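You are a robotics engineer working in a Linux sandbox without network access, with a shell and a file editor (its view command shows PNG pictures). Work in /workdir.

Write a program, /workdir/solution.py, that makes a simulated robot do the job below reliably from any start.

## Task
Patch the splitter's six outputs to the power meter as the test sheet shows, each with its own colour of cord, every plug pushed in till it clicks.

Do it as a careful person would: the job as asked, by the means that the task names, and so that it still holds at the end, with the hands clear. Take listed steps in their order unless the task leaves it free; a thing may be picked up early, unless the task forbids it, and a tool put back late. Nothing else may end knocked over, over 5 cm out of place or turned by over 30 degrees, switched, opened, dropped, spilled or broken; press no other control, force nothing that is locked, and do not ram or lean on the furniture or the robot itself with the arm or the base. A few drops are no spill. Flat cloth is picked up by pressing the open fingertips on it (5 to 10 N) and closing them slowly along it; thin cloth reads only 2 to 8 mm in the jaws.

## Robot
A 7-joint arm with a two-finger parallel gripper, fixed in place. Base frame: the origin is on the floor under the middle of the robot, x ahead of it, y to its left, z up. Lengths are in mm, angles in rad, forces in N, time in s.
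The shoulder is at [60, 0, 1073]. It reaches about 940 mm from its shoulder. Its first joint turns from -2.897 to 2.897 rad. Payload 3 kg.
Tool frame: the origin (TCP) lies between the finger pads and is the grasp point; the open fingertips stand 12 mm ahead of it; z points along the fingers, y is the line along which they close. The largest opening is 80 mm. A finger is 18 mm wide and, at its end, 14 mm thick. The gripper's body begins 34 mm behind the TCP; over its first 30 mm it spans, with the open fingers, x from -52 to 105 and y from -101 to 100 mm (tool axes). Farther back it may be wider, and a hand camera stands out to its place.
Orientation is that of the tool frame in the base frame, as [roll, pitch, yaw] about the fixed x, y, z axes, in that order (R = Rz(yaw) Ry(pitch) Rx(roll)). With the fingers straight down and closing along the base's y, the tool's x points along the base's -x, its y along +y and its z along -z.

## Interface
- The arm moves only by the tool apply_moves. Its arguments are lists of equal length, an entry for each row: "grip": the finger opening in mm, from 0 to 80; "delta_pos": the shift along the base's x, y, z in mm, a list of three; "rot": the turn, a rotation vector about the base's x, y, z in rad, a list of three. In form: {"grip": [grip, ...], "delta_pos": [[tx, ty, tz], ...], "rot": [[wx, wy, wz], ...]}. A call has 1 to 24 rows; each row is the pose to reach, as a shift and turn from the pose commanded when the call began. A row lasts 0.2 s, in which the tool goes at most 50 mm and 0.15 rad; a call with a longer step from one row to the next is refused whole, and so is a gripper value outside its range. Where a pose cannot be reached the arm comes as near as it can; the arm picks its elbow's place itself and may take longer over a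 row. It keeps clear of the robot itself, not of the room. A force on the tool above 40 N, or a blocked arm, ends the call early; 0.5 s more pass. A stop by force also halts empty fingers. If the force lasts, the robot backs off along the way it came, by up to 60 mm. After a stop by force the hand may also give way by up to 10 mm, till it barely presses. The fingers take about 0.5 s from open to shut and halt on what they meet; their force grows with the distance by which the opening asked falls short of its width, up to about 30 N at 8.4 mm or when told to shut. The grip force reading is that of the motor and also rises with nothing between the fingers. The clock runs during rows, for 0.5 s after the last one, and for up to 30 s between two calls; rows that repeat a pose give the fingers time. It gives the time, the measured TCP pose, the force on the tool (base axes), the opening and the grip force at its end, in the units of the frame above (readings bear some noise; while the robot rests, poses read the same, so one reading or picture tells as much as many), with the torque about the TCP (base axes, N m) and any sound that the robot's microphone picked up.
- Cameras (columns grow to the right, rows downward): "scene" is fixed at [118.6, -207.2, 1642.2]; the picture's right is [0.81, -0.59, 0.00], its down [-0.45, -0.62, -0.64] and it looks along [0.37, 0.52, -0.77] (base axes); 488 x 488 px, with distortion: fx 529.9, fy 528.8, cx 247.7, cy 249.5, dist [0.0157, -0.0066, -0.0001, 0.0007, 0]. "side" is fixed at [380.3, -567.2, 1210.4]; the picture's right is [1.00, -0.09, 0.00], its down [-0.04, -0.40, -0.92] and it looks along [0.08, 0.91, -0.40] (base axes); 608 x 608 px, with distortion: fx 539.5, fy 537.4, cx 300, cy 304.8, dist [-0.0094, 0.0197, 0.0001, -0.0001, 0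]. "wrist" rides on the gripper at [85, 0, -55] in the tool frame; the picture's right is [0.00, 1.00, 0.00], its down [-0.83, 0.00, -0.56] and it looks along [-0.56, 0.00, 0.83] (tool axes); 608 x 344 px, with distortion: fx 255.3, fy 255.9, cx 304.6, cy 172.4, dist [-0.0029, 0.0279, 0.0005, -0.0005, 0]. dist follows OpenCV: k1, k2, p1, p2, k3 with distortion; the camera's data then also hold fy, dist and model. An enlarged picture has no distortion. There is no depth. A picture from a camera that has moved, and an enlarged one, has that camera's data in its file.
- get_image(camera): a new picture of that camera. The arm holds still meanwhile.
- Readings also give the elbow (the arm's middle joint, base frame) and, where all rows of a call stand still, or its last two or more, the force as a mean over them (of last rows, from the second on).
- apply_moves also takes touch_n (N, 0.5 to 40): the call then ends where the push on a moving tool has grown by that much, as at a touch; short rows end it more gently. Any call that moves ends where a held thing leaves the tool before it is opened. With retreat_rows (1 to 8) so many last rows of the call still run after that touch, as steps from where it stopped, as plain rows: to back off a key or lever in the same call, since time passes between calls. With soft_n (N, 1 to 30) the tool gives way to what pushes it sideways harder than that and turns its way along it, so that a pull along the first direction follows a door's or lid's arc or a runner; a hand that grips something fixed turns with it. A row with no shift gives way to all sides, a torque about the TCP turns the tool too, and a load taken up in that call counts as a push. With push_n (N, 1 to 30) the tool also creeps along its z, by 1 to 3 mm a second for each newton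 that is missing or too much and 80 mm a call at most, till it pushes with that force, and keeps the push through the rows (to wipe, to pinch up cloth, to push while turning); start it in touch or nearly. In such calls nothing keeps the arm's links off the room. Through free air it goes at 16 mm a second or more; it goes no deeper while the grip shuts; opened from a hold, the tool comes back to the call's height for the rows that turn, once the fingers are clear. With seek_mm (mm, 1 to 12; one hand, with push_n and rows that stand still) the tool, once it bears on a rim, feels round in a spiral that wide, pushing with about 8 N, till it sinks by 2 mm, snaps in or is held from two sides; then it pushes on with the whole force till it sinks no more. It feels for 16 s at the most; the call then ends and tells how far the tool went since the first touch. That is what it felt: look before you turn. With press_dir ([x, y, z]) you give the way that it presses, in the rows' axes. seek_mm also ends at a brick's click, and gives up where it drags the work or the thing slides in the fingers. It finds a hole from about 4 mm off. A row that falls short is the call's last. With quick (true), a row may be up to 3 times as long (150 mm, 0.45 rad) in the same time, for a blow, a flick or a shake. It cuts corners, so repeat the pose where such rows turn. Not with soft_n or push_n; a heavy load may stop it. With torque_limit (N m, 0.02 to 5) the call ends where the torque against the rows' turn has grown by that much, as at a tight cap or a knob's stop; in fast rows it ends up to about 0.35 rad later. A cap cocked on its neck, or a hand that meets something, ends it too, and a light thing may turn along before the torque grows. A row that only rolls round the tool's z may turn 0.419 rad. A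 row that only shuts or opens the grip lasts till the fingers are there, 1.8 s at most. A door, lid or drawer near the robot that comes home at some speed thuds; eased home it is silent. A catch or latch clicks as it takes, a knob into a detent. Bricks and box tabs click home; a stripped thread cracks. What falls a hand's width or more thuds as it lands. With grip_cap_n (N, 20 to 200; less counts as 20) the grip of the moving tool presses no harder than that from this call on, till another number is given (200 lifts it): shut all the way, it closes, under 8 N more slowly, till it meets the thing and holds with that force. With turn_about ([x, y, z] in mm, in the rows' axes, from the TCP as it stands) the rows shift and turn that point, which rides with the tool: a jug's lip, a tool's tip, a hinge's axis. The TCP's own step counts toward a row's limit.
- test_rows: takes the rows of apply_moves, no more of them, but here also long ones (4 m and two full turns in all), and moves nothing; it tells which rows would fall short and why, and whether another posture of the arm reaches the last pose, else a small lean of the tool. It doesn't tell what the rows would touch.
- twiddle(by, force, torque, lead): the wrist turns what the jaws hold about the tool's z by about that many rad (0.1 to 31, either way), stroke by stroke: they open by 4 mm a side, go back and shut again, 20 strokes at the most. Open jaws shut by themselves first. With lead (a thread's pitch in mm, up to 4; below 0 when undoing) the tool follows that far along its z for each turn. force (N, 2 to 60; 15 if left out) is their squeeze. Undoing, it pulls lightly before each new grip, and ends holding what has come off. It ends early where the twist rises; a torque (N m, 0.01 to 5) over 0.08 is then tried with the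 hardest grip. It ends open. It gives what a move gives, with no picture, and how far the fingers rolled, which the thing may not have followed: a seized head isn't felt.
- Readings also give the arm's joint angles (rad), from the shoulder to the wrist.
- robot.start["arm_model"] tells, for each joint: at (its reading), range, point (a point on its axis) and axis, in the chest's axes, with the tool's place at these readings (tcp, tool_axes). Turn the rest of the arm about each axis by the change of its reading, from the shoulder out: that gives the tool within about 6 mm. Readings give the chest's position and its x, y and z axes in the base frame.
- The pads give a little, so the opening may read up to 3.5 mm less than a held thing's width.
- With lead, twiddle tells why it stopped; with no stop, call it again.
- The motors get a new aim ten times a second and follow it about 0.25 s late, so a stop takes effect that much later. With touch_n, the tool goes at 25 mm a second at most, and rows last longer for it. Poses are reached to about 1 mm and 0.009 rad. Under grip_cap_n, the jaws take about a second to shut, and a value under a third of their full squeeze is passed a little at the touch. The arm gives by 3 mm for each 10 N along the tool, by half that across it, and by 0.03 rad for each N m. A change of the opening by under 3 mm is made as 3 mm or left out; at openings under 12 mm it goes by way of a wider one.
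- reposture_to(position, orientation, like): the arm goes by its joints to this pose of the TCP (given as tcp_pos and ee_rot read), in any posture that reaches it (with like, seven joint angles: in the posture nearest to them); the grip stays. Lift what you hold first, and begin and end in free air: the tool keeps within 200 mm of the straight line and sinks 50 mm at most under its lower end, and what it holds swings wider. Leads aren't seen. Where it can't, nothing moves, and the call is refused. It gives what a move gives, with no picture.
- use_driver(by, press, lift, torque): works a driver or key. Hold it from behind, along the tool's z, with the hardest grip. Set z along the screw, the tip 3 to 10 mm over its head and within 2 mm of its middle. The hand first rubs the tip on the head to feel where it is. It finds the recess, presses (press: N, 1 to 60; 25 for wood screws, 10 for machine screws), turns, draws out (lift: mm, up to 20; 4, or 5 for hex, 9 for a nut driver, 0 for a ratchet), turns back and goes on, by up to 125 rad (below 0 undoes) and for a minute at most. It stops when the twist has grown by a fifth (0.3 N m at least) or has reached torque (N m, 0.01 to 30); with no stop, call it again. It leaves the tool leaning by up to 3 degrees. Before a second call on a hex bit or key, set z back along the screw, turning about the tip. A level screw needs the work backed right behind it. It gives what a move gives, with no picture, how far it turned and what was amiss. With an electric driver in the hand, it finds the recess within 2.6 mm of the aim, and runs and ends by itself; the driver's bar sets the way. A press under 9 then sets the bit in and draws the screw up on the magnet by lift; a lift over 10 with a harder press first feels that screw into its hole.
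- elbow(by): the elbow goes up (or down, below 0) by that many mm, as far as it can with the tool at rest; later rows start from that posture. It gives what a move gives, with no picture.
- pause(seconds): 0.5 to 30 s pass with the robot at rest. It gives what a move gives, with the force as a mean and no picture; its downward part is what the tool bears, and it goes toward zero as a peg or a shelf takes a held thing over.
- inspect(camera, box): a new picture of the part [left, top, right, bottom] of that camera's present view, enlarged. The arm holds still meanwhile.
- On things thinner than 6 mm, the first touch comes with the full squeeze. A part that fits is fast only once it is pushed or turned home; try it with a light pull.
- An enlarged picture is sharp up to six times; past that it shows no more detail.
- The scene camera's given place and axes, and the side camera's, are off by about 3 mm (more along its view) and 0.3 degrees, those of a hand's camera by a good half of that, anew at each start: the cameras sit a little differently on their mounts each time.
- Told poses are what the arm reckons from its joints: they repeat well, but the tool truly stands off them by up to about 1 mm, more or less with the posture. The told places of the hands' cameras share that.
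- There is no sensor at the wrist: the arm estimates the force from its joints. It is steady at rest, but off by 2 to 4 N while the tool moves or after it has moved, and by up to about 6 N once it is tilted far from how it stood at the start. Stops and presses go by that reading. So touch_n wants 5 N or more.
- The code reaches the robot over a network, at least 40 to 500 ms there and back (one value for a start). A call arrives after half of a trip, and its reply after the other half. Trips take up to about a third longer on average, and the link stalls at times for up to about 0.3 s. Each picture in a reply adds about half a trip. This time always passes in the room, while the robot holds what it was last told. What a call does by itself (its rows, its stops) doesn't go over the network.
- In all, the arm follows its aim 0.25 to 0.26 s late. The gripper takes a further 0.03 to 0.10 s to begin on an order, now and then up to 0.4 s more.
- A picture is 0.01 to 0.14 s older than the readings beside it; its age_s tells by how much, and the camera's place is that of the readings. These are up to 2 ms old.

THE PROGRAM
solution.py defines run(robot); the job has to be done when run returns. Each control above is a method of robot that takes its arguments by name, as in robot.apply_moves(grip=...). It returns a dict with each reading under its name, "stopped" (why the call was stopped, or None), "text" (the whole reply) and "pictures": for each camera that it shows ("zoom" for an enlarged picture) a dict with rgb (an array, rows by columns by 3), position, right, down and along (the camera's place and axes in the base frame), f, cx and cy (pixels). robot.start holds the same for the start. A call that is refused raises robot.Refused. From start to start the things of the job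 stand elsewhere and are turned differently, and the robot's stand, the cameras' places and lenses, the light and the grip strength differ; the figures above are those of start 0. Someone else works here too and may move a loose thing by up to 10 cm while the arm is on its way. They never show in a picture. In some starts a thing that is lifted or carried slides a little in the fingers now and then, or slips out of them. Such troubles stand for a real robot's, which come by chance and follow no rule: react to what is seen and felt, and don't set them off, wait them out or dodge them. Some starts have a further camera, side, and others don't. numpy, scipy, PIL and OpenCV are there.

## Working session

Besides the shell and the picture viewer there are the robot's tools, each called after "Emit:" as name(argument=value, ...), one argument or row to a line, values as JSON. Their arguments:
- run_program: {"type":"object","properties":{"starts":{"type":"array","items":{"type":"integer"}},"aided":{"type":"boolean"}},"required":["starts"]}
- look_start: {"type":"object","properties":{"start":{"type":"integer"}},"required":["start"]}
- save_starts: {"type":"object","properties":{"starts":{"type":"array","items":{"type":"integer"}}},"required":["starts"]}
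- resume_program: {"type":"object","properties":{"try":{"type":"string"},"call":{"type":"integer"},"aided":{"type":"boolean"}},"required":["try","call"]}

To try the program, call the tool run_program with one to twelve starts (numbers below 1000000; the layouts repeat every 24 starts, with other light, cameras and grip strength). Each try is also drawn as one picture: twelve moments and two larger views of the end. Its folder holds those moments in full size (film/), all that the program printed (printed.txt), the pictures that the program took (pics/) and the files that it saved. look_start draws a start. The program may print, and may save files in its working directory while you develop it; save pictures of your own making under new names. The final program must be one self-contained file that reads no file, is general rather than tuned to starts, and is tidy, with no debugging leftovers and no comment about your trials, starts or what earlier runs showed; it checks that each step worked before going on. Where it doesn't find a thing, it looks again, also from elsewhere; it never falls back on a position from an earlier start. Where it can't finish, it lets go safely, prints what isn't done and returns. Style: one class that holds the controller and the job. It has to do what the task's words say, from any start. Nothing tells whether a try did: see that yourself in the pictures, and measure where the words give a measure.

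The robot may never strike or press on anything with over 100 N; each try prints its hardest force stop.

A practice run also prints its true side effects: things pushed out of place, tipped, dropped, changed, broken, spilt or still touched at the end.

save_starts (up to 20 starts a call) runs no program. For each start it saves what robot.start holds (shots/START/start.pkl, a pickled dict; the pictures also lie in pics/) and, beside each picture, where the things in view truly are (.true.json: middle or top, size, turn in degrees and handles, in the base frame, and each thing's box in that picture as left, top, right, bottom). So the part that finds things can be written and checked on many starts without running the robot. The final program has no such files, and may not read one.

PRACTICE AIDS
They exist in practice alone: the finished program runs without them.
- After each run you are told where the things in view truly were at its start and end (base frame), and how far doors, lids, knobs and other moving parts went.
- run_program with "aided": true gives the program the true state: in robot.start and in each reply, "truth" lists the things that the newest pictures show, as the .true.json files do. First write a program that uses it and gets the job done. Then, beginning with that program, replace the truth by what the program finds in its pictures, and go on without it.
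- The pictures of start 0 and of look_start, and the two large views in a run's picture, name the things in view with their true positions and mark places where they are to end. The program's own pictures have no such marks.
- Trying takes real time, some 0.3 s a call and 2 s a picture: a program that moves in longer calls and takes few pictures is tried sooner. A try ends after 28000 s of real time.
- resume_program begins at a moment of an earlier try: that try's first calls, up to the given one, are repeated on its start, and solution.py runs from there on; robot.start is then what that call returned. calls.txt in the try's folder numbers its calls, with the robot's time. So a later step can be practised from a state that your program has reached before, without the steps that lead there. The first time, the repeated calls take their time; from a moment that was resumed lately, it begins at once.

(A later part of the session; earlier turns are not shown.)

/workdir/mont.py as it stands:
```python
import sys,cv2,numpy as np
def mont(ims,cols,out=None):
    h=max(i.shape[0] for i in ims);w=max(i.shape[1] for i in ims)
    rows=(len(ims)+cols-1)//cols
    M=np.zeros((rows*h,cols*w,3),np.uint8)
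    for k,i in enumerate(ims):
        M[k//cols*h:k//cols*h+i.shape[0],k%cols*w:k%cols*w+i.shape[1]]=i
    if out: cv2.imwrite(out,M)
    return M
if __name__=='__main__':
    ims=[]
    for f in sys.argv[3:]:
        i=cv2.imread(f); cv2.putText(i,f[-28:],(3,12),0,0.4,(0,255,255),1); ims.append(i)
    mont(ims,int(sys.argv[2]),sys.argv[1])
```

View /workdir/v/a.png

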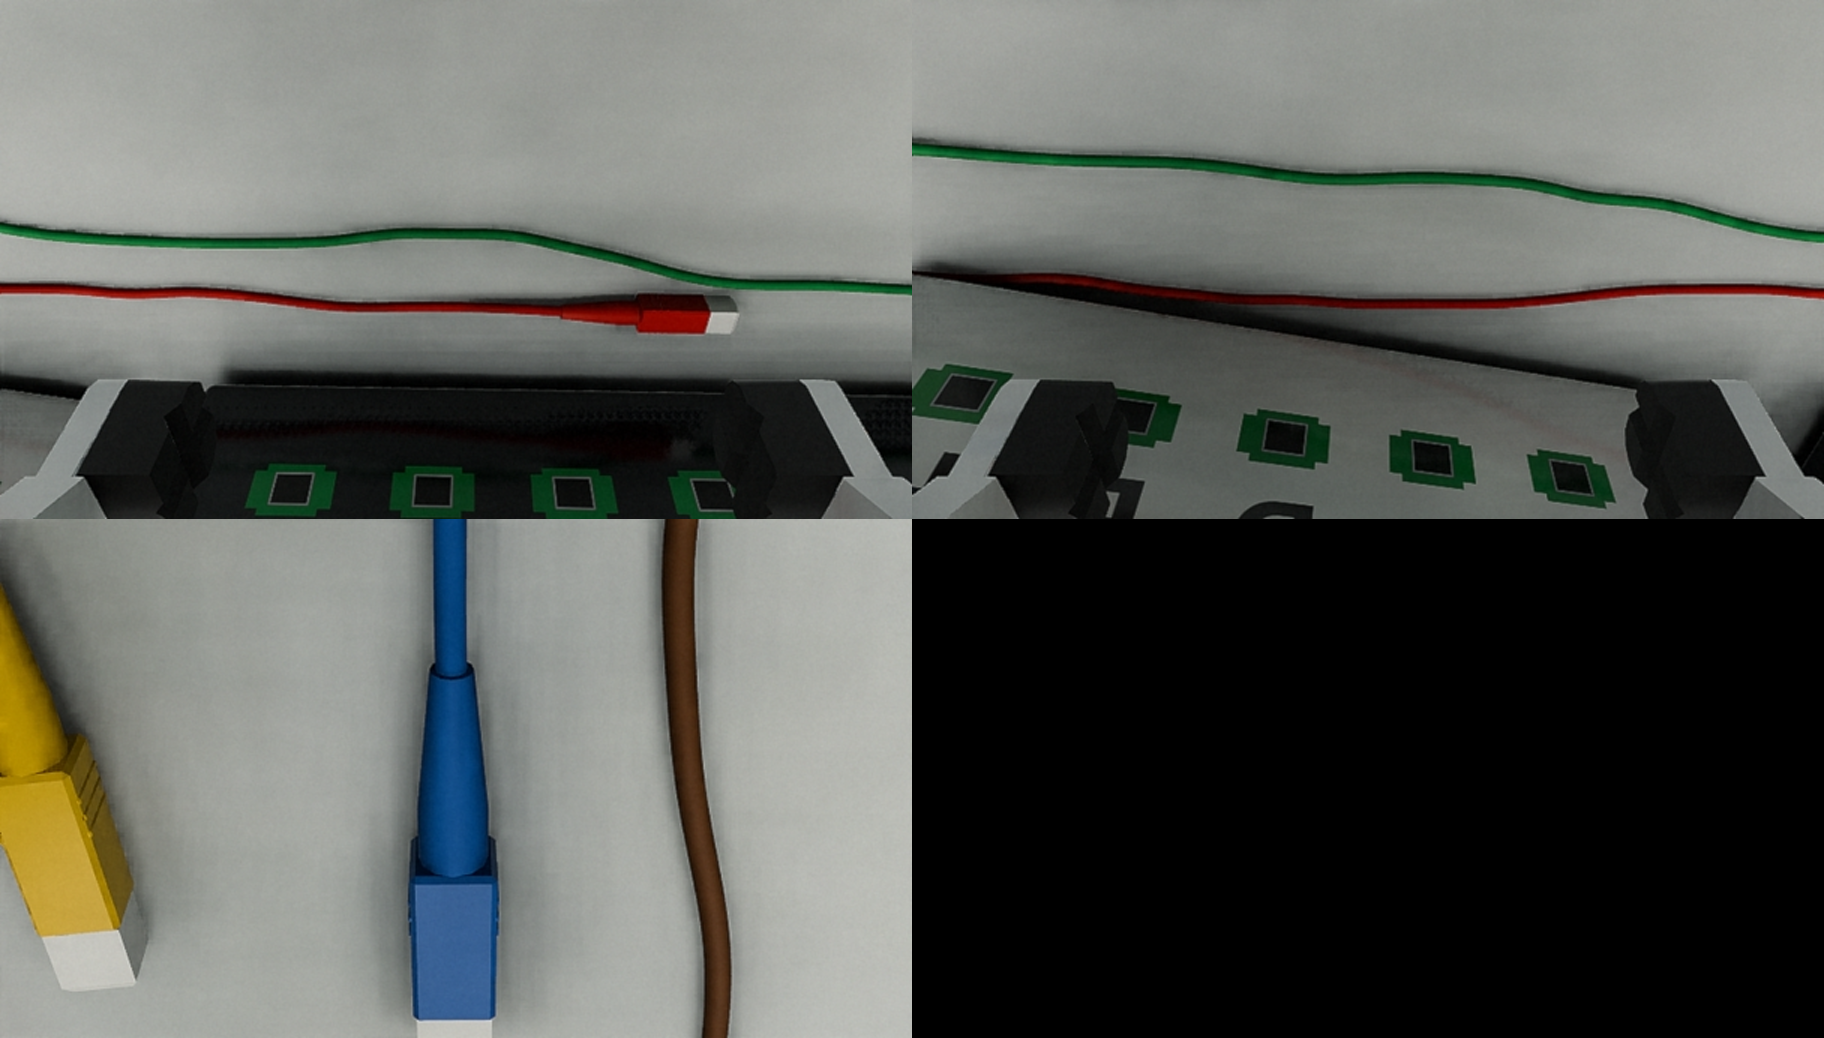

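View /workdir/runs/004_start0/film.png

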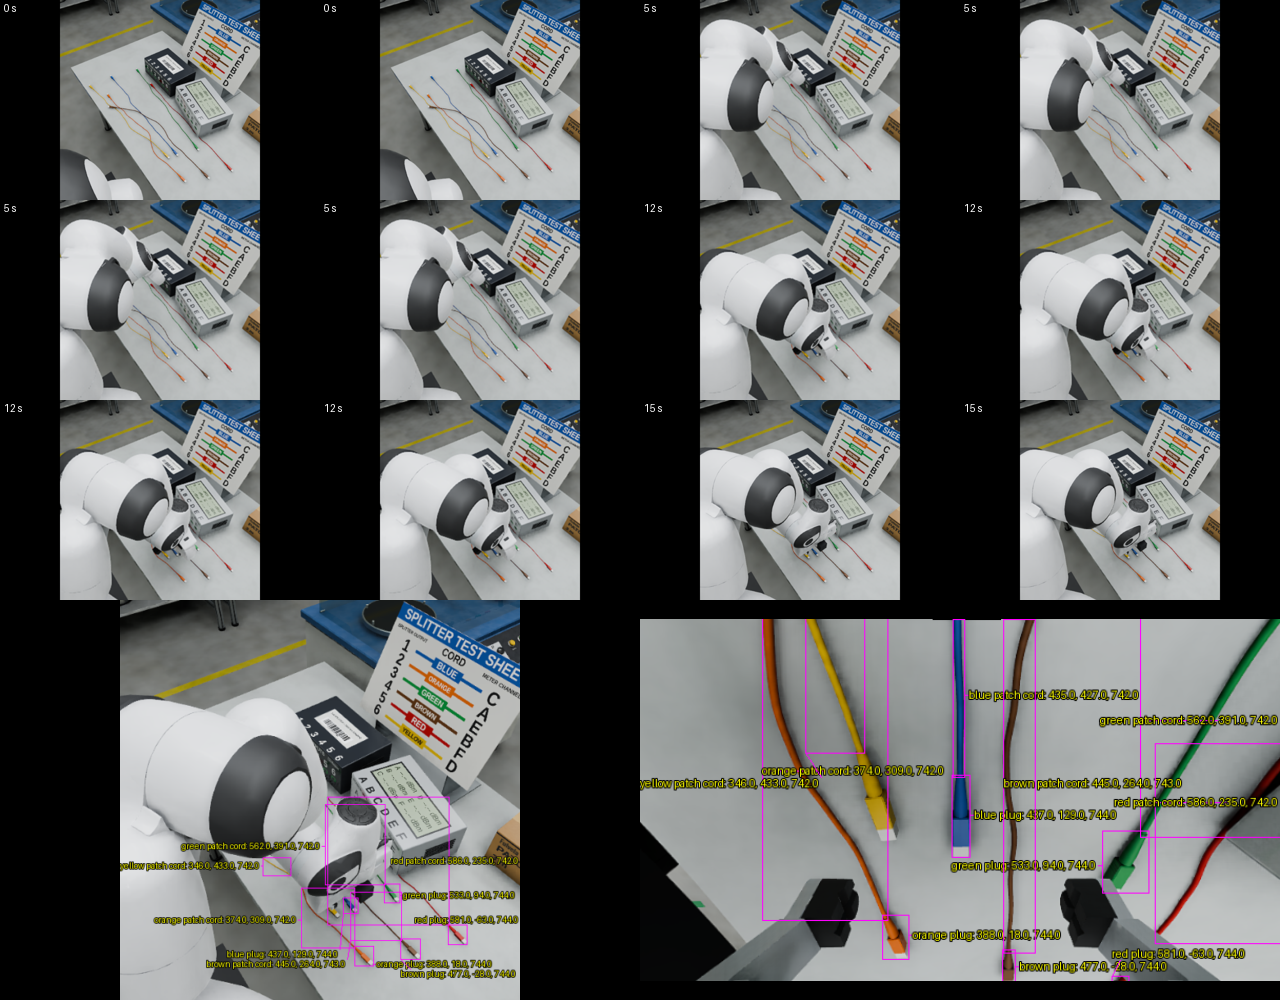

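```bash
cd /workdir; cat > geo.py <<'E'
import json,cv2,numpy as np
class Cam:
    def __init__(s,d,rgb=None):
        s.p=np.array(d['position'],float); s.R=np.array([d['right'],d['down'],d['along']],float)
        u,_,v=np.linalg.svd(s.R); s.R=u@v
        s.K=np.array([[d['f'],0,d['cx']],[0,d.get('fy',d['f']),d['cy']],[0,0,1.]]); s.dist=np.array(d.get('dist',[0]*5),float)
        s.rgb=rgb if rgb is not None else d.get('rgb')
    def proj(s,P):
        P=np.asarray(P,float); c=(P.reshape(-1,3)-s.p)@s.R.T
        x=c[:,0]/c[:,2];y=c[:,1]/c[:,2];r=x*x+y*y;k1,k2,p1,p2,k3=s.dist
        g=1+k1*r+k2*r*r
        u=x*g+2*p1*x*y+p2*(r+2*x*x); v=y*g+p1*(r+2*y*y)+2*p2*x*y
        return np.stack([u*s.K[0,0]+s.K[0,2],v*s.K[1,1]+s.K[1,2]],-1).reshape(P.shape[:-1]+(2,))
    def ray(s,uv):
        n=cv2.undistortPoints(np.array(uv,float).reshape(-1,1,2),s.K,s.dist).reshape(-1,2)
        d=np.c_[n,np.ones(len(n))]@s.R
        return (d/np.linalg.norm(d,axis=1)[:,None]).reshape(np.shape(uv)[:-1]+(3,))
    def onz(s,uv,z):
        d=s.ray(uv); return s.p+d*((z-s.p[2])/d[...,2])[...,None]
    def warp(s,o,ex,ey,w,h):
        i,j=np.meshgrid(np.arange(w),np.arange(h))
        P=np.array(o)+i[...,None]*np.array(ex)+j[...,None]*np.array(ey)
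        uv=s.proj(P).astype(np.float32)
        return cv2.remap(s.rgb,uv[...,0],uv[...,1],cv2.INTER_CUBIC)
def load(f):
    f=f.replace('.png','')
    return Cam(json.load(open(f+'.json')),cv2.imread(f+'.png')[...,::-1].copy())
def tri(obs):
    A=np.zeros((3,3));b=np.zeros(3)
    for c,uv in obs:
        d=c.ray(uv);M=np.eye(3)-np.outer(d,d);A+=M;b+=M@c.p
    X=np.linalg.solve(A,b)
    return X,[np.round(c.proj(X)-uv,1) for c,uv in obs]
def save(f,rgb): cv2.imwrite(f,np.ascontiguousarray(rgb[...,::-1]))
E
python3 - <<'E'
from geo import *
d='runs/004_start0/pics/'
c5,c7,c9,c12,c2=[load(d+n+'_wrist') for n in ['005','007','009','012','002']]
print(tri([(c5,(1563-1216,90)),(c7,(365,651-344)),(c9,(844-608,633-344))]))
print(tri([(c5,(1726-1216,89)),(c9,(1117-608,638-344))]))
print(tri([(c5,(1483-1216,92)),(c7,(257,653-344)),(c9,(703-608,637-344)),(c12,(1594-1216,627-344))]))
print(tri([(c5,(1298-1216,59)),(c12,(1360-1216,594-344))]))
print('corners')
print(tri([(c5,(1785-1216,138)),(c2,(1097-608,234))]))
print(tri([(c5,(1532-1216,138)),(c2,(923-608,236))]))
print(tri([(c5,(1530-1216,197)),(c2,(921-608,305))]))
print(tri([(c5,(1231-1216,86)),(c2,(727-608,217))]))
print(c5.onz((1536-1216,68),740),c5.onz((1748-1216,68),740))
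z=load(d+'019_zoom')
im=z.warp([417,165,748],[0.1,0,0],[0,-0.1,0],400,700)
z2=load(d+'016_wrist')
im2=z2.warp([417,165,748],[0.1,0,0],[0,-0.1,0],400,700)
z3=load(d+'018_wrist')
im3=z3.warp([417,165,748],[0.1,0,0],[0,-0.1,0],400,700)
save('v/a.png',np.hstack([im,im2,im3]))
E
```

```text
(array([621.67826008, 432.65198999, 783.2419068 ]), [array([ 1.3, -0.4]), array([-1.8,  0.6]), array([ 0.2, -0.2])])
(array([620.6441878 , 618.92192402, 785.58816925]), [array([-0., -0.]), array([0., 0.])])
(array([648.12721716, 323.37354899, 765.67394282]), [array([-6.7,  3.1]), array([-9.2, -4.9]), array([14.2, -4.7]), array([16. ,  4.6])])
(array([584.46532772, 150.47423937, 779.2845778 ]), [array([-0.1,  0.1]), array([ 0.2, -0.2])])
corners
(array([598.63001412, 638.22957058, 859.13449726]), [array([11.2, -9.9]), array([-3.2,  6.8])])
(array([510.747678  , 389.15280432, 929.96403529]), [array([ 4.1, -0.1]), array([-2.2,  0.1])])
(array([770.22661579, 395.77246755, 858.90478766]), [array([ 0.3, -0. ]), array([-0.3,  0. ])])
(array([600.6486647 ,  86.00307981, 805.96024293]), [array([1.1, 2.4]), array([ 0.1, -1.4])])
[627.38143326 400.86070437 740.        ] [631.5216428  669.20141315 740.        ]
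```

View /workdir/v/a.png

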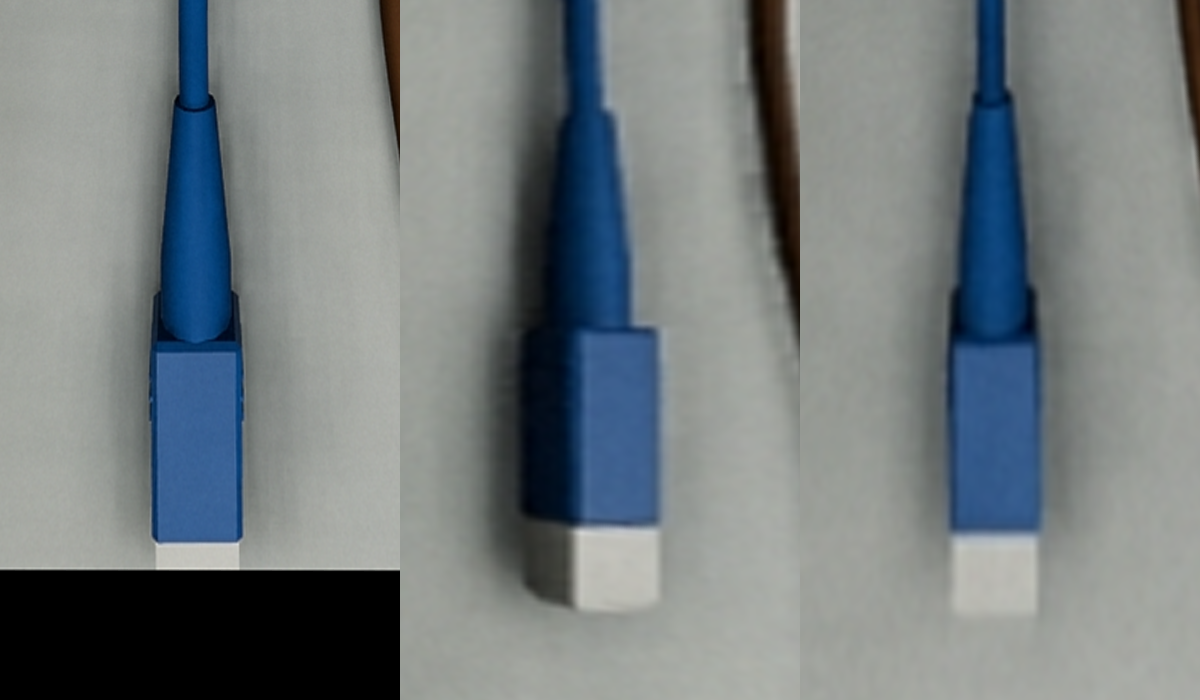

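```bash
cd /workdir; cat > solution.py <<'E'
import numpy as np, cv2
from scipy.spatial.transform import Rotation as Ro
def run(robot):
    st=robot.start
    cur=[np.array(st['tcp_pos']),Ro.from_euler('xyz',st['ee_rot'])]
    def go(p,R,grip=80):
        p=np.array(p,float)
        d=p-cur[0]; w=(R*cur[1].inv()).as_rotvec()
        n=max(1,int(np.ceil(max(np.linalg.norm(d)/45,np.linalg.norm(w)/0.14))))
        r=robot.apply_moves(grip=[grip]*n,delta_pos=[(d*(k+1)/n).tolist() for k in range(n)],rot=[(w*(k+1)/n).tolist() for k in range(n)])
        print(r['tcp_pos'],r['ee_rot'],r['stopped'],r['joint angles'])
        r=robot.pause(seconds=0.5)
        print(r['tcp_pos'],r['ee_rot'],r['stopped'])
        cur[0]=p;cur[1]=R
        return r
    def look(cam,P,half):
        c=st['pictures'][cam]; d=np.array(P)-c['position']
        u=c['cx']+c['f']*d@c['right']/(d@c['along']); v=c['cy']+c['f']*d@c['down']/(d@c['along'])
        robot.inspect(camera=cam,box=[int(u-half),int(v-half),int(u+half),int(v+half)])
    D=Ro.from_euler('xyz',[np.pi,0,np.pi])
    go([420,380,1050],D)
    go([480,-100,900],D,9)
    look('side',[470,-100,960],130)
    look('side',[480,-100,910],50)
    go([480,-100,900],Ro.from_rotvec([0,0,-np.pi/2])*D,9)
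    look('side',[480,-100,960],130)
    look('side',[480,-100,910],50)
    go([480,-100,900],Ro.from_rotvec([0,0,-np.pi/2])*D,30)
    look('side',[480,-100,910],50)
    go([480,-100,900],D,80)
    T=Ro.from_rotvec([0,-0.35,0])*D
    for p in ([500,240,870],[500,530,870],[560,530,930],[560,240,930],[470,380,950]):
        go(p,T)
        robot.get_image(camera='wrist')
        robot.inspect(camera='wrist',box=[152,60,456,232])
    go([530,530,830],T)
    robot.get_image(camera='wrist')
    robot.inspect(camera='wrist',box=[254,170,356,228])
E
```

```text
(no output)
```

Emit:
run_program(
  starts=[0],
  aided=true,
)

```text
start 0: the program ran to its end; ended at 39 s after 39 calls; force stops 0; side effects: none; picture: runs/005_start0/film.png
truly, at the start (base frame, mm): blue patch cord middle [435.0, 427.0, 742.0]; blue plug middle [436.0, 725.0, 744.0], turned 0.0 degrees; blue plug middle [437.0, 129.0, 744.0], turned -180.0 degrees; orange patch cord middle [374.0, 309.0, 742.0]; orange plug middle [352.0, 603.0, 744.0], turned 2.0 degrees; orange plug middle [388.0, 18.0, 744.0], turned -173.0 degrees; green patch cord middle [562.0, 391.0, 742.0]; green plug middle [592.0, 688.0, 744.0], turned -6.0 degrees; green plug middle [533.0, 94.0, 744.0], turned 174.0 degrees; brown patch cord middle [445.0, 264.0, 743.0]; brown plug middle [331.0, 525.0, 746.0], turned 45.0 degrees; brown plug middle [477.0, -28.0, 744.0], turned -176.0 degrees; red patch cord middle [586.0, 235.0, 742.0]; red plug middle [592.0, 533.0, 744.0], turned -1.0 degrees; red plug middle [581.0, -63.0, 744.0], turned 179.0 degrees; yellow patch cord middle [346.0, 433.0, 742.0]
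truly, at the end (base frame, mm): blue patch cord middle [435.0, 427.0, 742.0]; blue plug middle [436.0, 725.0, 744.0], turned 0.0 degrees; blue plug middle [437.0, 129.0, 744.0], turned -180.0 degrees; orange patch cord middle [374.0, 309.0, 742.0]; orange plug middle [352.0, 603.0, 744.0], turned 2.0 degrees; orange plug middle [388.0, 18.0, 744.0], turned -173.0 degrees; green patch cord middle [562.0, 391.0, 742.0]; green plug middle [592.0, 688.0, 744.0], turned -6.0 degrees; green plug middle [533.0, 94.0, 744.0], turned 174.0 degrees; brown patch cord middle [445.0, 264.0, 743.0]; brown plug middle [331.0, 525.0, 746.0], turned 45.0 degrees; brown plug middle [477.0, -28.0, 744.0], turned -176.0 degrees; red patch cord middle [586.0, 235.0, 742.0]; red plug middle [592.0, 533.0, 744.0], turned -1.0 degrees; red plug middle [581.0, -63.0, 744.0], turned 179.0 degrees; yellow patch cord middle [346.0, 433.0, 742.0]
[418.6, 381.0, 1050.6] [-3.142, 0.0, 3.141] None [0.965, -0.052, -0.148, 2.185, -0.009, 1.007, 0.822]
[418.6, 380.9, 1050.6] [3.14, 0.0, 3.141] None
[479.7, -98.8, 900.1] [-3.14, 0.002, -3.14] None [0.538, -0.045, -0.778, 2.625, -0.063, 0.55, -0.188]
[479.7, -98.8, 900.1] [-3.14, 0.0, -3.14] None
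[480.2, -100.5, 899.9] [3.14, -0.002, 1.573] None [0.433, -0.038, -0.675, 2.621, -0.04, 0.548, 1.363]
[480.2, -100.4, 899.8] [3.14, -0.002, 1.573] None
[480.2, -100.4, 899.8] [3.14, -0.002, 1.573] None [0.433, -0.038, -0.674, 2.621, -0.042, 0.548, 1.363]
[480.2, -100.4, 899.8] [3.14, -0.002, 1.573] None
[480.0, -100.2, 900.1] [3.14, 0.002, -3.134] None [0.443, -0.04, -0.684, 2.623, -0.044, 0.55, -0.211]
[479.9, -100.3, 900.1] [3.14, 0.002, -3.138] None
[500.8, 240.0, 870.1] [-3.142, 0.346, 3.138] None [0.955, 0.206, -0.49, 2.55, -0.555, 0.122, 1.033]
[499.9, 240.6, 870.1] [3.14, 0.346, 3.142] None
[501.4, 529.3, 870.9] [3.14, 0.344, 3.141] None [1.105, 0.609, -0.218, 1.82, -0.3, 0.534, 1.182]
[501.4, 529.2, 870.7] [3.14, 0.344, 3.141] None
[560.0, 528.7, 929.8] [-3.14, 0.344, -3.14] None [1.011, 0.607, -0.188, 1.651, -0.246, 0.681, 1.042]
[560.8, 529.1, 929.8] [-3.14, 0.347, 3.141] None
[560.0, 239.8, 929.6] [-3.14, 0.347, 3.141] None [0.763, 0.152, -0.321, 2.4, -0.353, 0.302, 0.775]
[560.0, 239.8, 929.6] [-3.14, 0.347, 3.141] None
[469.3, 380.9, 949.8] [-3.138, 0.349, 3.141] None [0.977, 0.127, -0.208, 2.327, -0.478, 0.487, 1.178]
[469.4, 380.6, 950.0] [-3.14, 0.348, 3.141] None
[530.0, 530.2, 830.0] [-3.138, 0.346, 3.141] None [1.021, 0.733, -0.168, 1.717, -0.333, 0.508, 1.185]
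[529.9, 530.0, 830.0] [-3.14, 0.348, 3.141] None
```

```bash
cd /workdir; ls runs/005_start0/pics/*.png; f=(runs/005_start0/pics/*_zoom.png); python3 mont.py v/a.png 3 ${f[@]:0:5}; python3 mont.py v/b.png 3 $(ls runs/005_start0/pics/*.png | tail -12)
```

```text
runs/005_start0/pics/000_scene.png
runs/005_start0/pics/000_side.png
runs/005_start0/pics/000_wrist.png
runs/005_start0/pics/006_zoom.png
runs/005_start0/pics/007_zoom.png
runs/005_start0/pics/011_zoom.png
runs/005_start0/pics/012_zoom.png
runs/005_start0/pics/015_zoom.png
runs/005_start0/pics/021_wrist.png
runs/005_start0/pics/022_zoom.png
runs/005_start0/pics/026_wrist.png
runs/005_start0/pics/027_zoom.png
runs/005_start0/pics/030_wrist.png
runs/005_start0/pics/031_zoom.png
runs/005_start0/pics/035_wrist.png
runs/005_start0/pics/036_zoom.png
runs/005_start0/pics/039_wrist.png
runs/005_start0/pics/040_zoom.png
runs/005_start0/pics/044_wrist.png
runs/005_start0/pics/045_zoom.png
```

View /workdir/v/a.png

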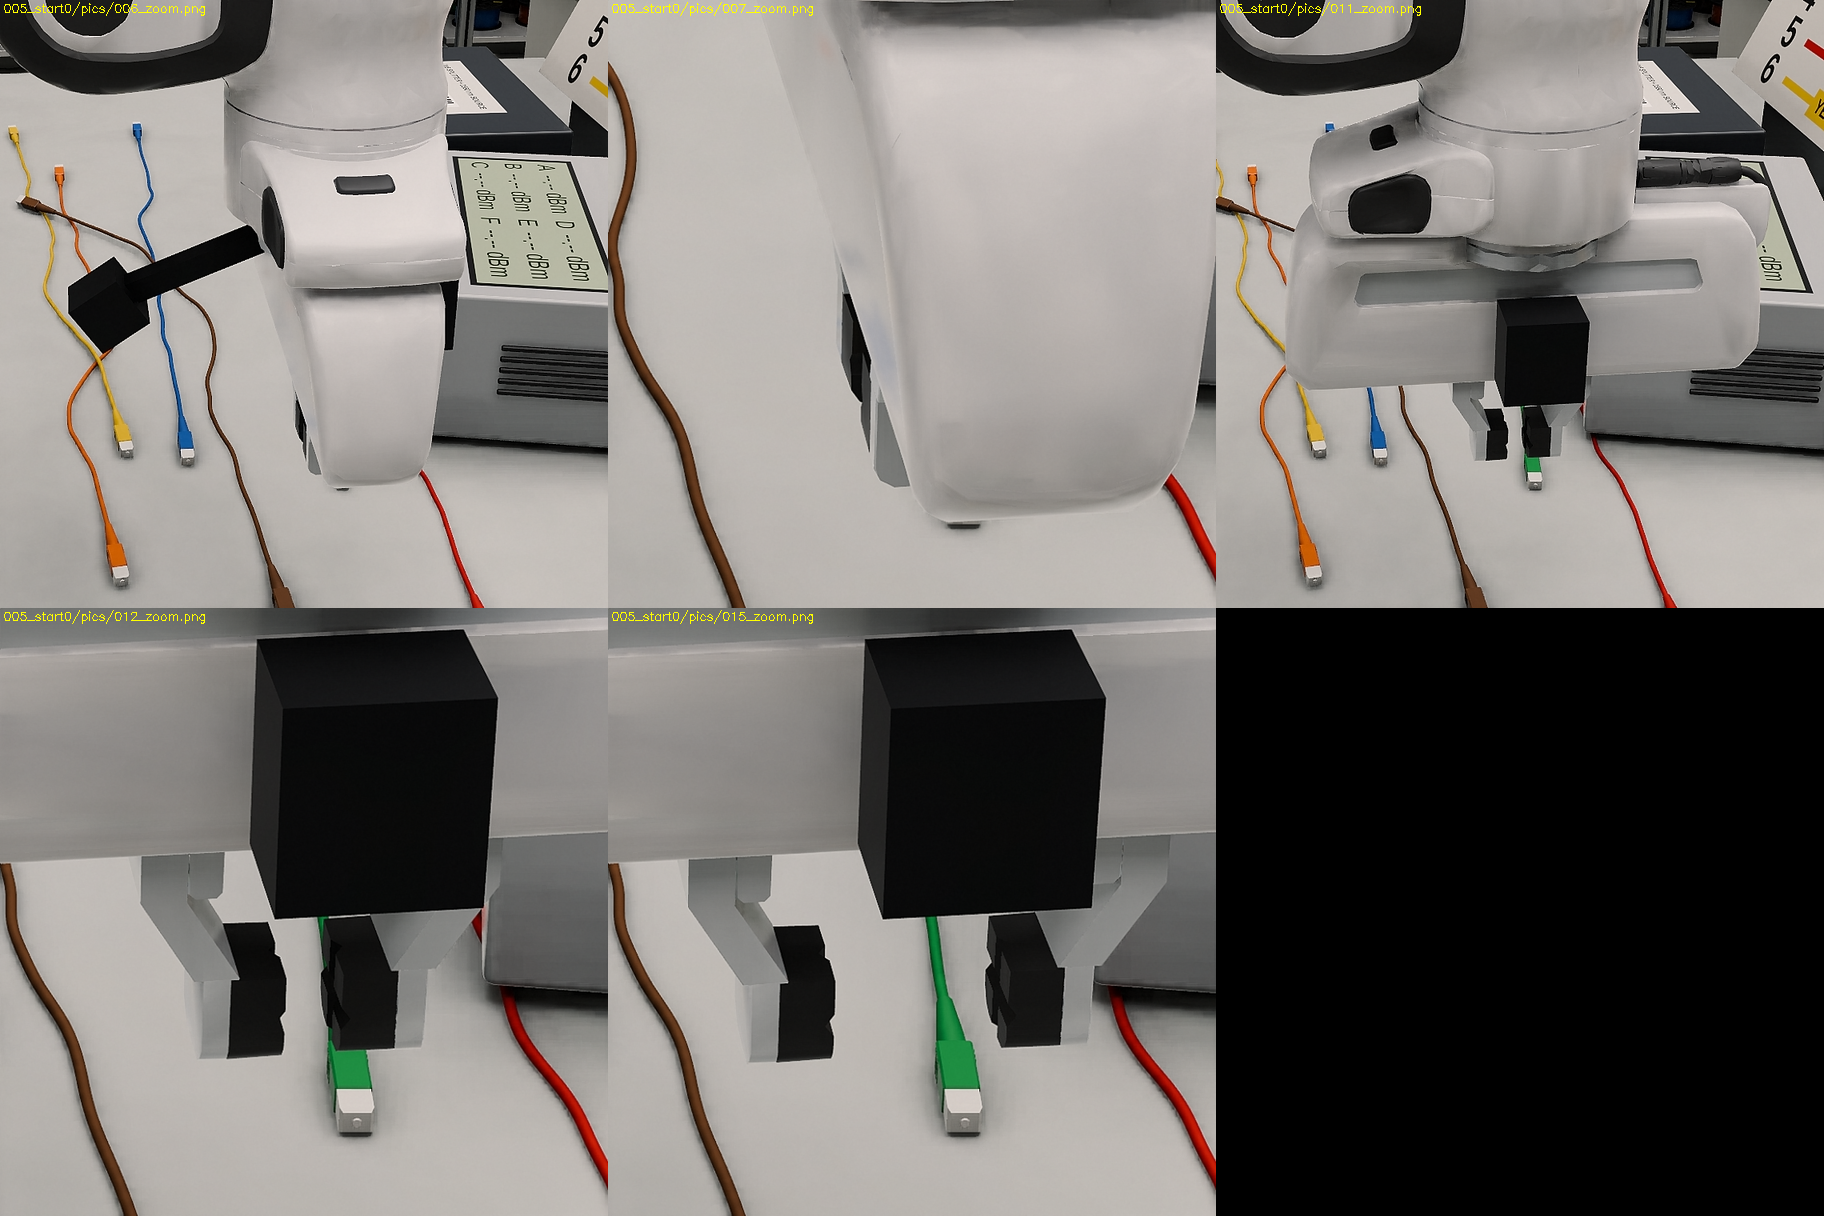

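View /workdir/v/b.png

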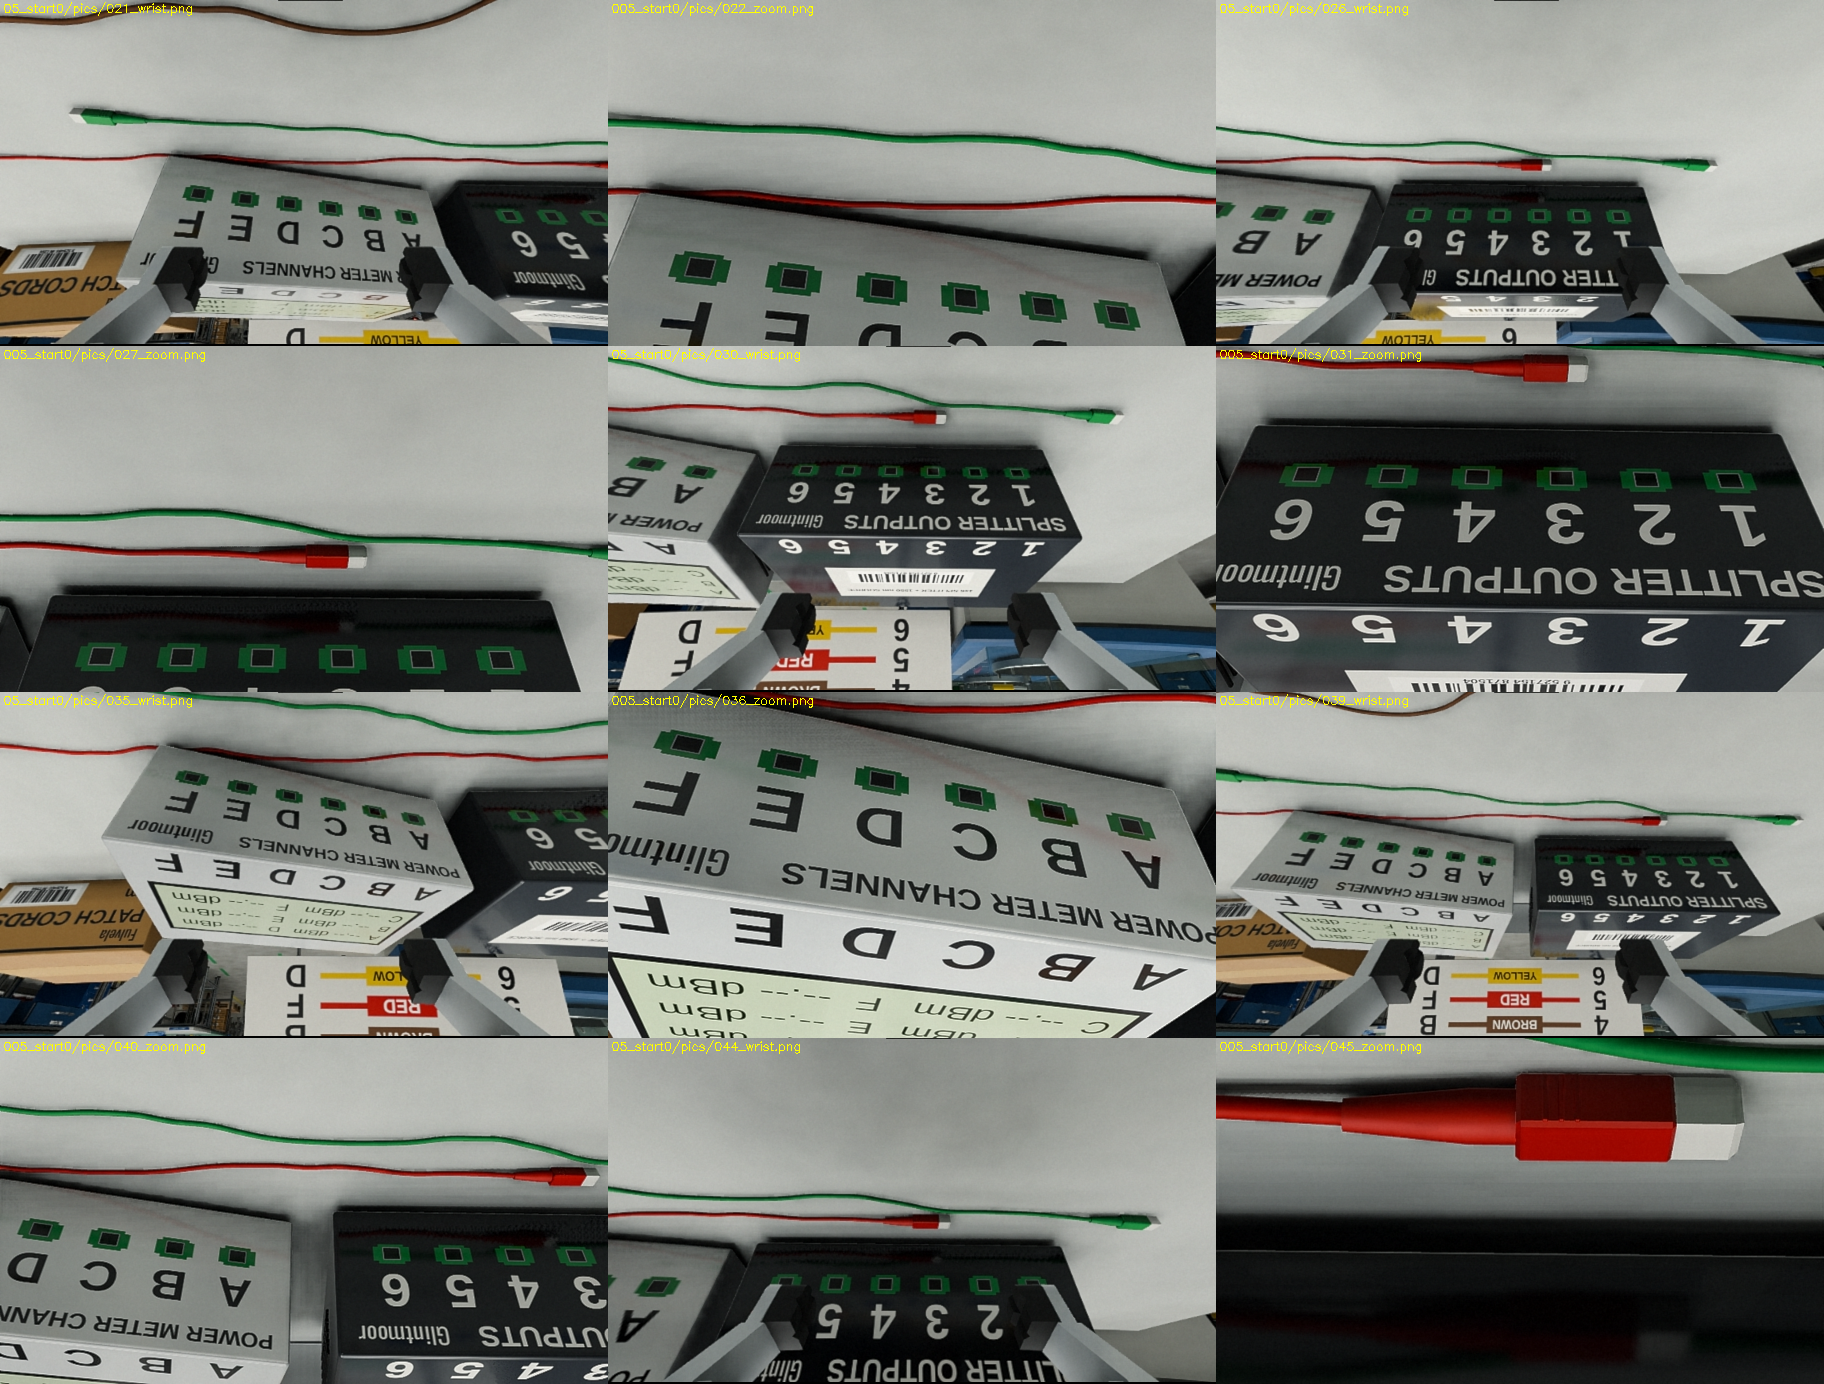

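```bash
cd /workdir; python3 - <<'E'
from geo import *
d='runs/005_start0/pics/'
def socks(c):
    f=c.rgb.astype(float); g=(f[...,1]-np.maximum(f[...,0],f[...,2])*1.0)/(f.max(-1)+15)
    m=(g>0.15).astype(np.uint8)
    cs,h=cv2.findContours(m,cv2.RETR_CCOMP,cv2.CHAIN_APPROX_NONE)
    out=[]
    for k,cc in enumerate(cs):
        if h[0][k][3]<0 and h[0][k][2]>=0 and cv2.contourArea(cc)>60:
            x,y,w,hh=cv2.boundingRect(cc)
            if w<4*hh and w<90:
                M=cv2.moments(cc); out.append((M['m10']/M['m00'],M['m01']/M['m00']))
    return sorted(out)
C={n:load(d+n) for n in ['021_wrist','022_zoom','026_wrist','027_zoom','030_wrist','031_zoom','035_wrist','036_zoom','039_wrist','040_zoom','044_wrist']}
S={n:socks(c) for n,c in C.items()}
for n in S: print(n,np.round(S[n],1).tolist())
np.set_printoptions(precision=2,suppress=True)
for k in range(6):
    print('spl',tri([(C['027_zoom'],S['027_zoom'][k]),(C['031_zoom'],S['031_zoom'][k])]))
for k in range(6):
    print('met',tri([(C['022_zoom'],S['022_zoom'][k]),(C['036_zoom'],S['036_zoom'][k])]))
for k in range(6):
    print('met',tri([(C['021_wrist'],S['021_wrist'][k]),(C['035_wrist'],S['035_wrist'][k])]))
for k in range(6):
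    print(C['022_zoom'].proj(C['021_wrist'].p+200*C['021_wrist'].ray(S['021_wrist'][k]))-S['022_zoom'][k])
c=C['030_wrist']
a=c.warp([621,680,880],[0,-.25,0],[0,0,-.25],1200,600)
c=C['031_zoom']
b=c.warp([621,680,880],[0,-.25,0],[0,0,-.25],1200,600)
save('v/a.png',np.vstack([a,b]))
E
```

```text
021_wrist [[198.0, 193.4], [244.8, 198.7], [288.9, 203.5], [330.3, 208.2], [369.1, 212.6], [405.9, 216.7], [508.7, 215.0], [551.6, 216.8], [594.7, 217.3]]
022_zoom [[91.6, 268.2], [185.4, 278.7], [273.5, 288.6], [356.4, 297.8], [434.6, 306.6], [508.3, 314.9]]
026_wrist [[53.2, 212.9], [102.6, 216.5], [202.7, 214.4], [243.1, 214.5], [282.6, 215.0], [322.9, 215.6], [362.5, 216.0], [402.0, 216.5]]
027_zoom [[101.1, 310.5], [181.7, 311.0], [262.0, 312.0], [342.1, 312.6], [421.4, 313.2], [500.5, 314.1]]
030_wrist [[37.7, 117.6], [91.3, 125.7], [197.3, 124.0], [240.0, 124.5], [282.2, 125.0], [324.7, 125.7], [366.5, 126.3], [408.7, 126.8]]
031_zoom [[90.5, 128.7], [176.0, 130.3], [201.1, 151.0], [260.7, 131.3], [345.6, 132.5], [429.3, 133.6], [512.9, 135.0]]
035_wrist [[191.4, 85.6], [241.9, 95.1], [288.9, 103.7], [332.7, 111.8], [373.7, 119.4], [412.7, 126.7], [523.2, 123.7], [568.3, 123.8]]
036_zoom [[79.0, 52.7], [179.4, 71.3], [273.6, 88.6], [361.7, 104.8], [444.2, 120.0], [522.2, 134.3]]
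039_wrist [[96.8, 144.8], [135.9, 150.1], [172.1, 155.1], [206.4, 159.8], [239.0, 164.2], [270.5, 168.5], [347.4, 167.3], [408.6, 168.0], [439.6, 167.7], [470.1, 168.1], [504.1, 167.1]]
040_zoom [[40.3, 191.7], [108.7, 200.9], [174.1, 209.9], [236.7, 218.4], [391.1, 215.6], [452.4, 216.4], [514.0, 217.1], [575.4, 217.3]]
044_wrist [[49.2, 248.5], [227.1, 245.4], [276.9, 246.0], [326.4, 246.2], [375.6, 246.8]]
spl (array([622.09, 433.24, 783.34]), [array([-0.3,  0. ]), array([0.3, 0. ])])
spl (array([623.23, 471.18, 783.03]), [array([-0.2,  0. ]), array([0.3, 0. ])])
spl (array([622.82, 496.66, 789.65]), [array([-28.2,  11.5]), array([ 30.4, -10.8])])
spl (array([589.51, 528.69, 808.65]), [array([-40.2,  18.5]), array([ 43.1, -19.7])])
spl (array([592.04, 560.18, 806.59]), [array([-40.7,  15.8]), array([ 42.6, -19.2])])
spl (array([595.02, 592.65, 804.37]), [array([-41.5,  13. ]), array([ 42.7, -18.2])])
met (array([581.6 , 153.01, 783.63]), [array([-0.2,  0. ]), array([0.3, 0. ])])
met (array([590.05, 189.98, 783.7 ]), [array([-0.3,  0. ]), array([0.3, 0. ])])
met (array([598.49, 226.97, 783.75]), [array([-0.2,  0. ]), array([0.2, 0. ])])
met (array([606.87, 263.97, 783.83]), [array([-0.2, -0. ]), array([ 0.2, -0. ])])
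met (array([615.28, 300.9 , 783.91]), [array([-0.4, -0. ]), array([ 0.4, -0. ])])
met (array([623.58, 337.79, 784.06]), [array([-0.4, -0. ]), array([ 0.4, -0. ])])
met (array([581.64, 152.77, 783.29]), [array([-0.2,  0. ]), array([0.2, 0. ])])
met (array([590.15, 189.8 , 783.41]), [array([-0.1,  0. ]), array([0.1, 0. ])])
met (array([598.65, 226.89, 783.29]), [array([-0.1,  0. ]), array([0.1, 0. ])])
met (array([606.99, 263.92, 783.4 ]), [array([-0.2, -0. ]), array([ 0.2, -0. ])])
met (array([615.34, 300.76, 783.53]), [array([-0.2, -0. ]), array([ 0.3, -0. ])])
met (array([624.09, 337.95, 783.41]), [array([-0.2, -0. ]), array([ 0.3, -0. ])])
[-0.21 -0.68]
[-0.34 -0.47]
[-0.11 -0.73]
[ 0.02 -0.71]
[-0.36 -0.66]
[-0.19 -0.74]
```

View /workdir/v/a.png

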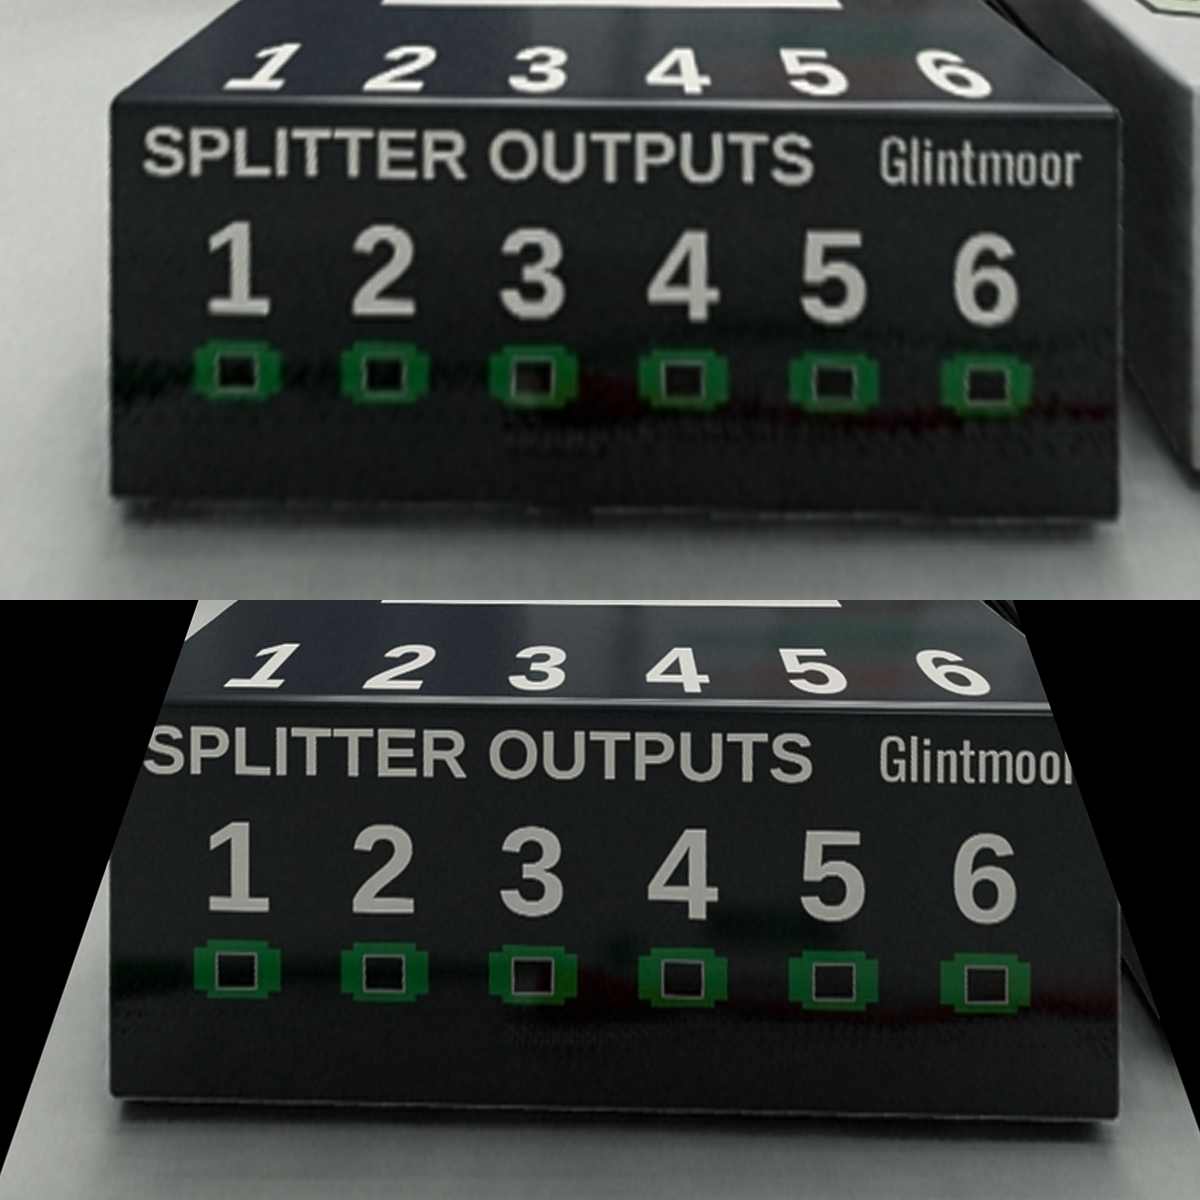

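```bash
cd /workdir; cat > lib.py <<'E'
import numpy as np, cv2
from scipy.spatial.transform import Rotation as Ro
np.set_printoptions(precision=2,suppress=True,linewidth=200)
D=Ro.from_euler('xyz',[np.pi,0,np.pi])
def ori(yaw,tilt): return Ro.from_rotvec([0,0,yaw])*Ro.from_rotvec([0,-tilt,0])*D
class A:
    def __init__(s,robot):
        s.r=robot; s.st=robot.start; s.last=robot.start
        s.p=np.array(s.st['tcp_pos']); s.R=Ro.from_euler('xyz',s.st['ee_rot']); s.g=s.st['grip_width']
    def go(s,p=None,R=None,g=None,step=45,hold=1,tag='',**kw):
        p=s.p if p is None else np.array(p,float); R=s.R if R is None else R; s.g=s.g if g is None else g
        d=p-s.p; w=(R*s.R.inv()).as_rotvec()
        n=max(1,int(np.ceil(max(np.linalg.norm(d)/step,np.linalg.norm(w)/0.14))))
        fr=[(k+1)/n for k in range(n)]+[1]*hold
        fr=fr[:24]
        r=s.r.apply_moves(grip=[s.g]*len(fr),delta_pos=[(d*f).tolist() for f in fr],rot=[(w*f).tolist() for f in fr],**kw)
        s.last=r
        if r['stopped']: s.p=np.array(r['tcp_pos']); s.R=Ro.from_euler('xyz',r['ee_rot'])
        else: s.p=p; s.R=R
        known=('time','tcp_pos','ee_rot','force','torque','grip_width','finger_force','joint','elbow','chest')
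        print(tag,r['time'],r['tcp_pos'],'err',np.array(r['tcp_pos'])-p,(Ro.from_euler('xyz',r['ee_rot'])*R.inv()).as_rotvec()*57.3,'F',r['force'],'g',r['grip_width'],r['finger_force'],r['stopped'],[l for l in r['text'].split('\n') if not l.startswith(known)])
        return r
    def look(s,cam,P,half):
        c=s.st['pictures'][cam]; d=np.array(P)-c['position']
        u=c['cx']+c['f']*d@c['right']/(d@c['along']); v=c['cy']+c['f']*d@c['down']/(d@c['along'])
        return s.r.inspect(camera=cam,box=[int(u-half),int(v-half),int(u+half),int(v+half)])
    def truth(s,name,near):
        T=[t for t in s.r.get_image(camera='scene')['truth'] if t['name']==name]
        t=min(T,key=lambda t:np.linalg.norm(np.array(t['centre'])-near)); print({k:t[k] for k in ('centre','yaw','tilt','foot_top_z')}); return t
E
cat > exp.py <<'E'
def run(robot):
    a=A(robot)
    a.go([420,380,1050],D)
    a.go([480,-100,1000],D,20)
    a.go([480,-100,1000],ori(0.6,0))
    a.look('side',[470,-100,1060],110)
    robot.inspect(camera='wrist',box=[234,235,374,315])
    T=np.radians(20)
    a.go([437,120,820],ori(-np.pi/2,T),30)
    a.go([437,125,756+8],ori(-np.pi/2,T),24)
    robot.get_image(camera='wrist')
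    a.go([437,126,750],step=2,touch_n=5,tag='touch')
    a.go(a.p+[0,0,1],hold=3)
    robot.inspect(camera='wrist',box=[254,200,356,300])
    a.go(g=0,hold=4,tag='close')
    robot.inspect(camera='wrist',box=[254,200,356,300])
    a.go(a.p+[0,0,60],step=15)
    robot.inspect(camera='wrist',box=[254,200,356,300])
    a.truth('blue plug',a.p)
    a.look('side',a.p,50)
    a.go([520,230,800],ori(np.radians(-12.8),T),step=20)
    robot.get_image(camera='wrist')
    robot.inspect(camera='wrist',box=[254,200,356,300])
    a.look('side',a.p,50)
    a.truth('blue plug',a.p)
E
cat lib.py exp.py > solution.py
```

```text
(no output)
```

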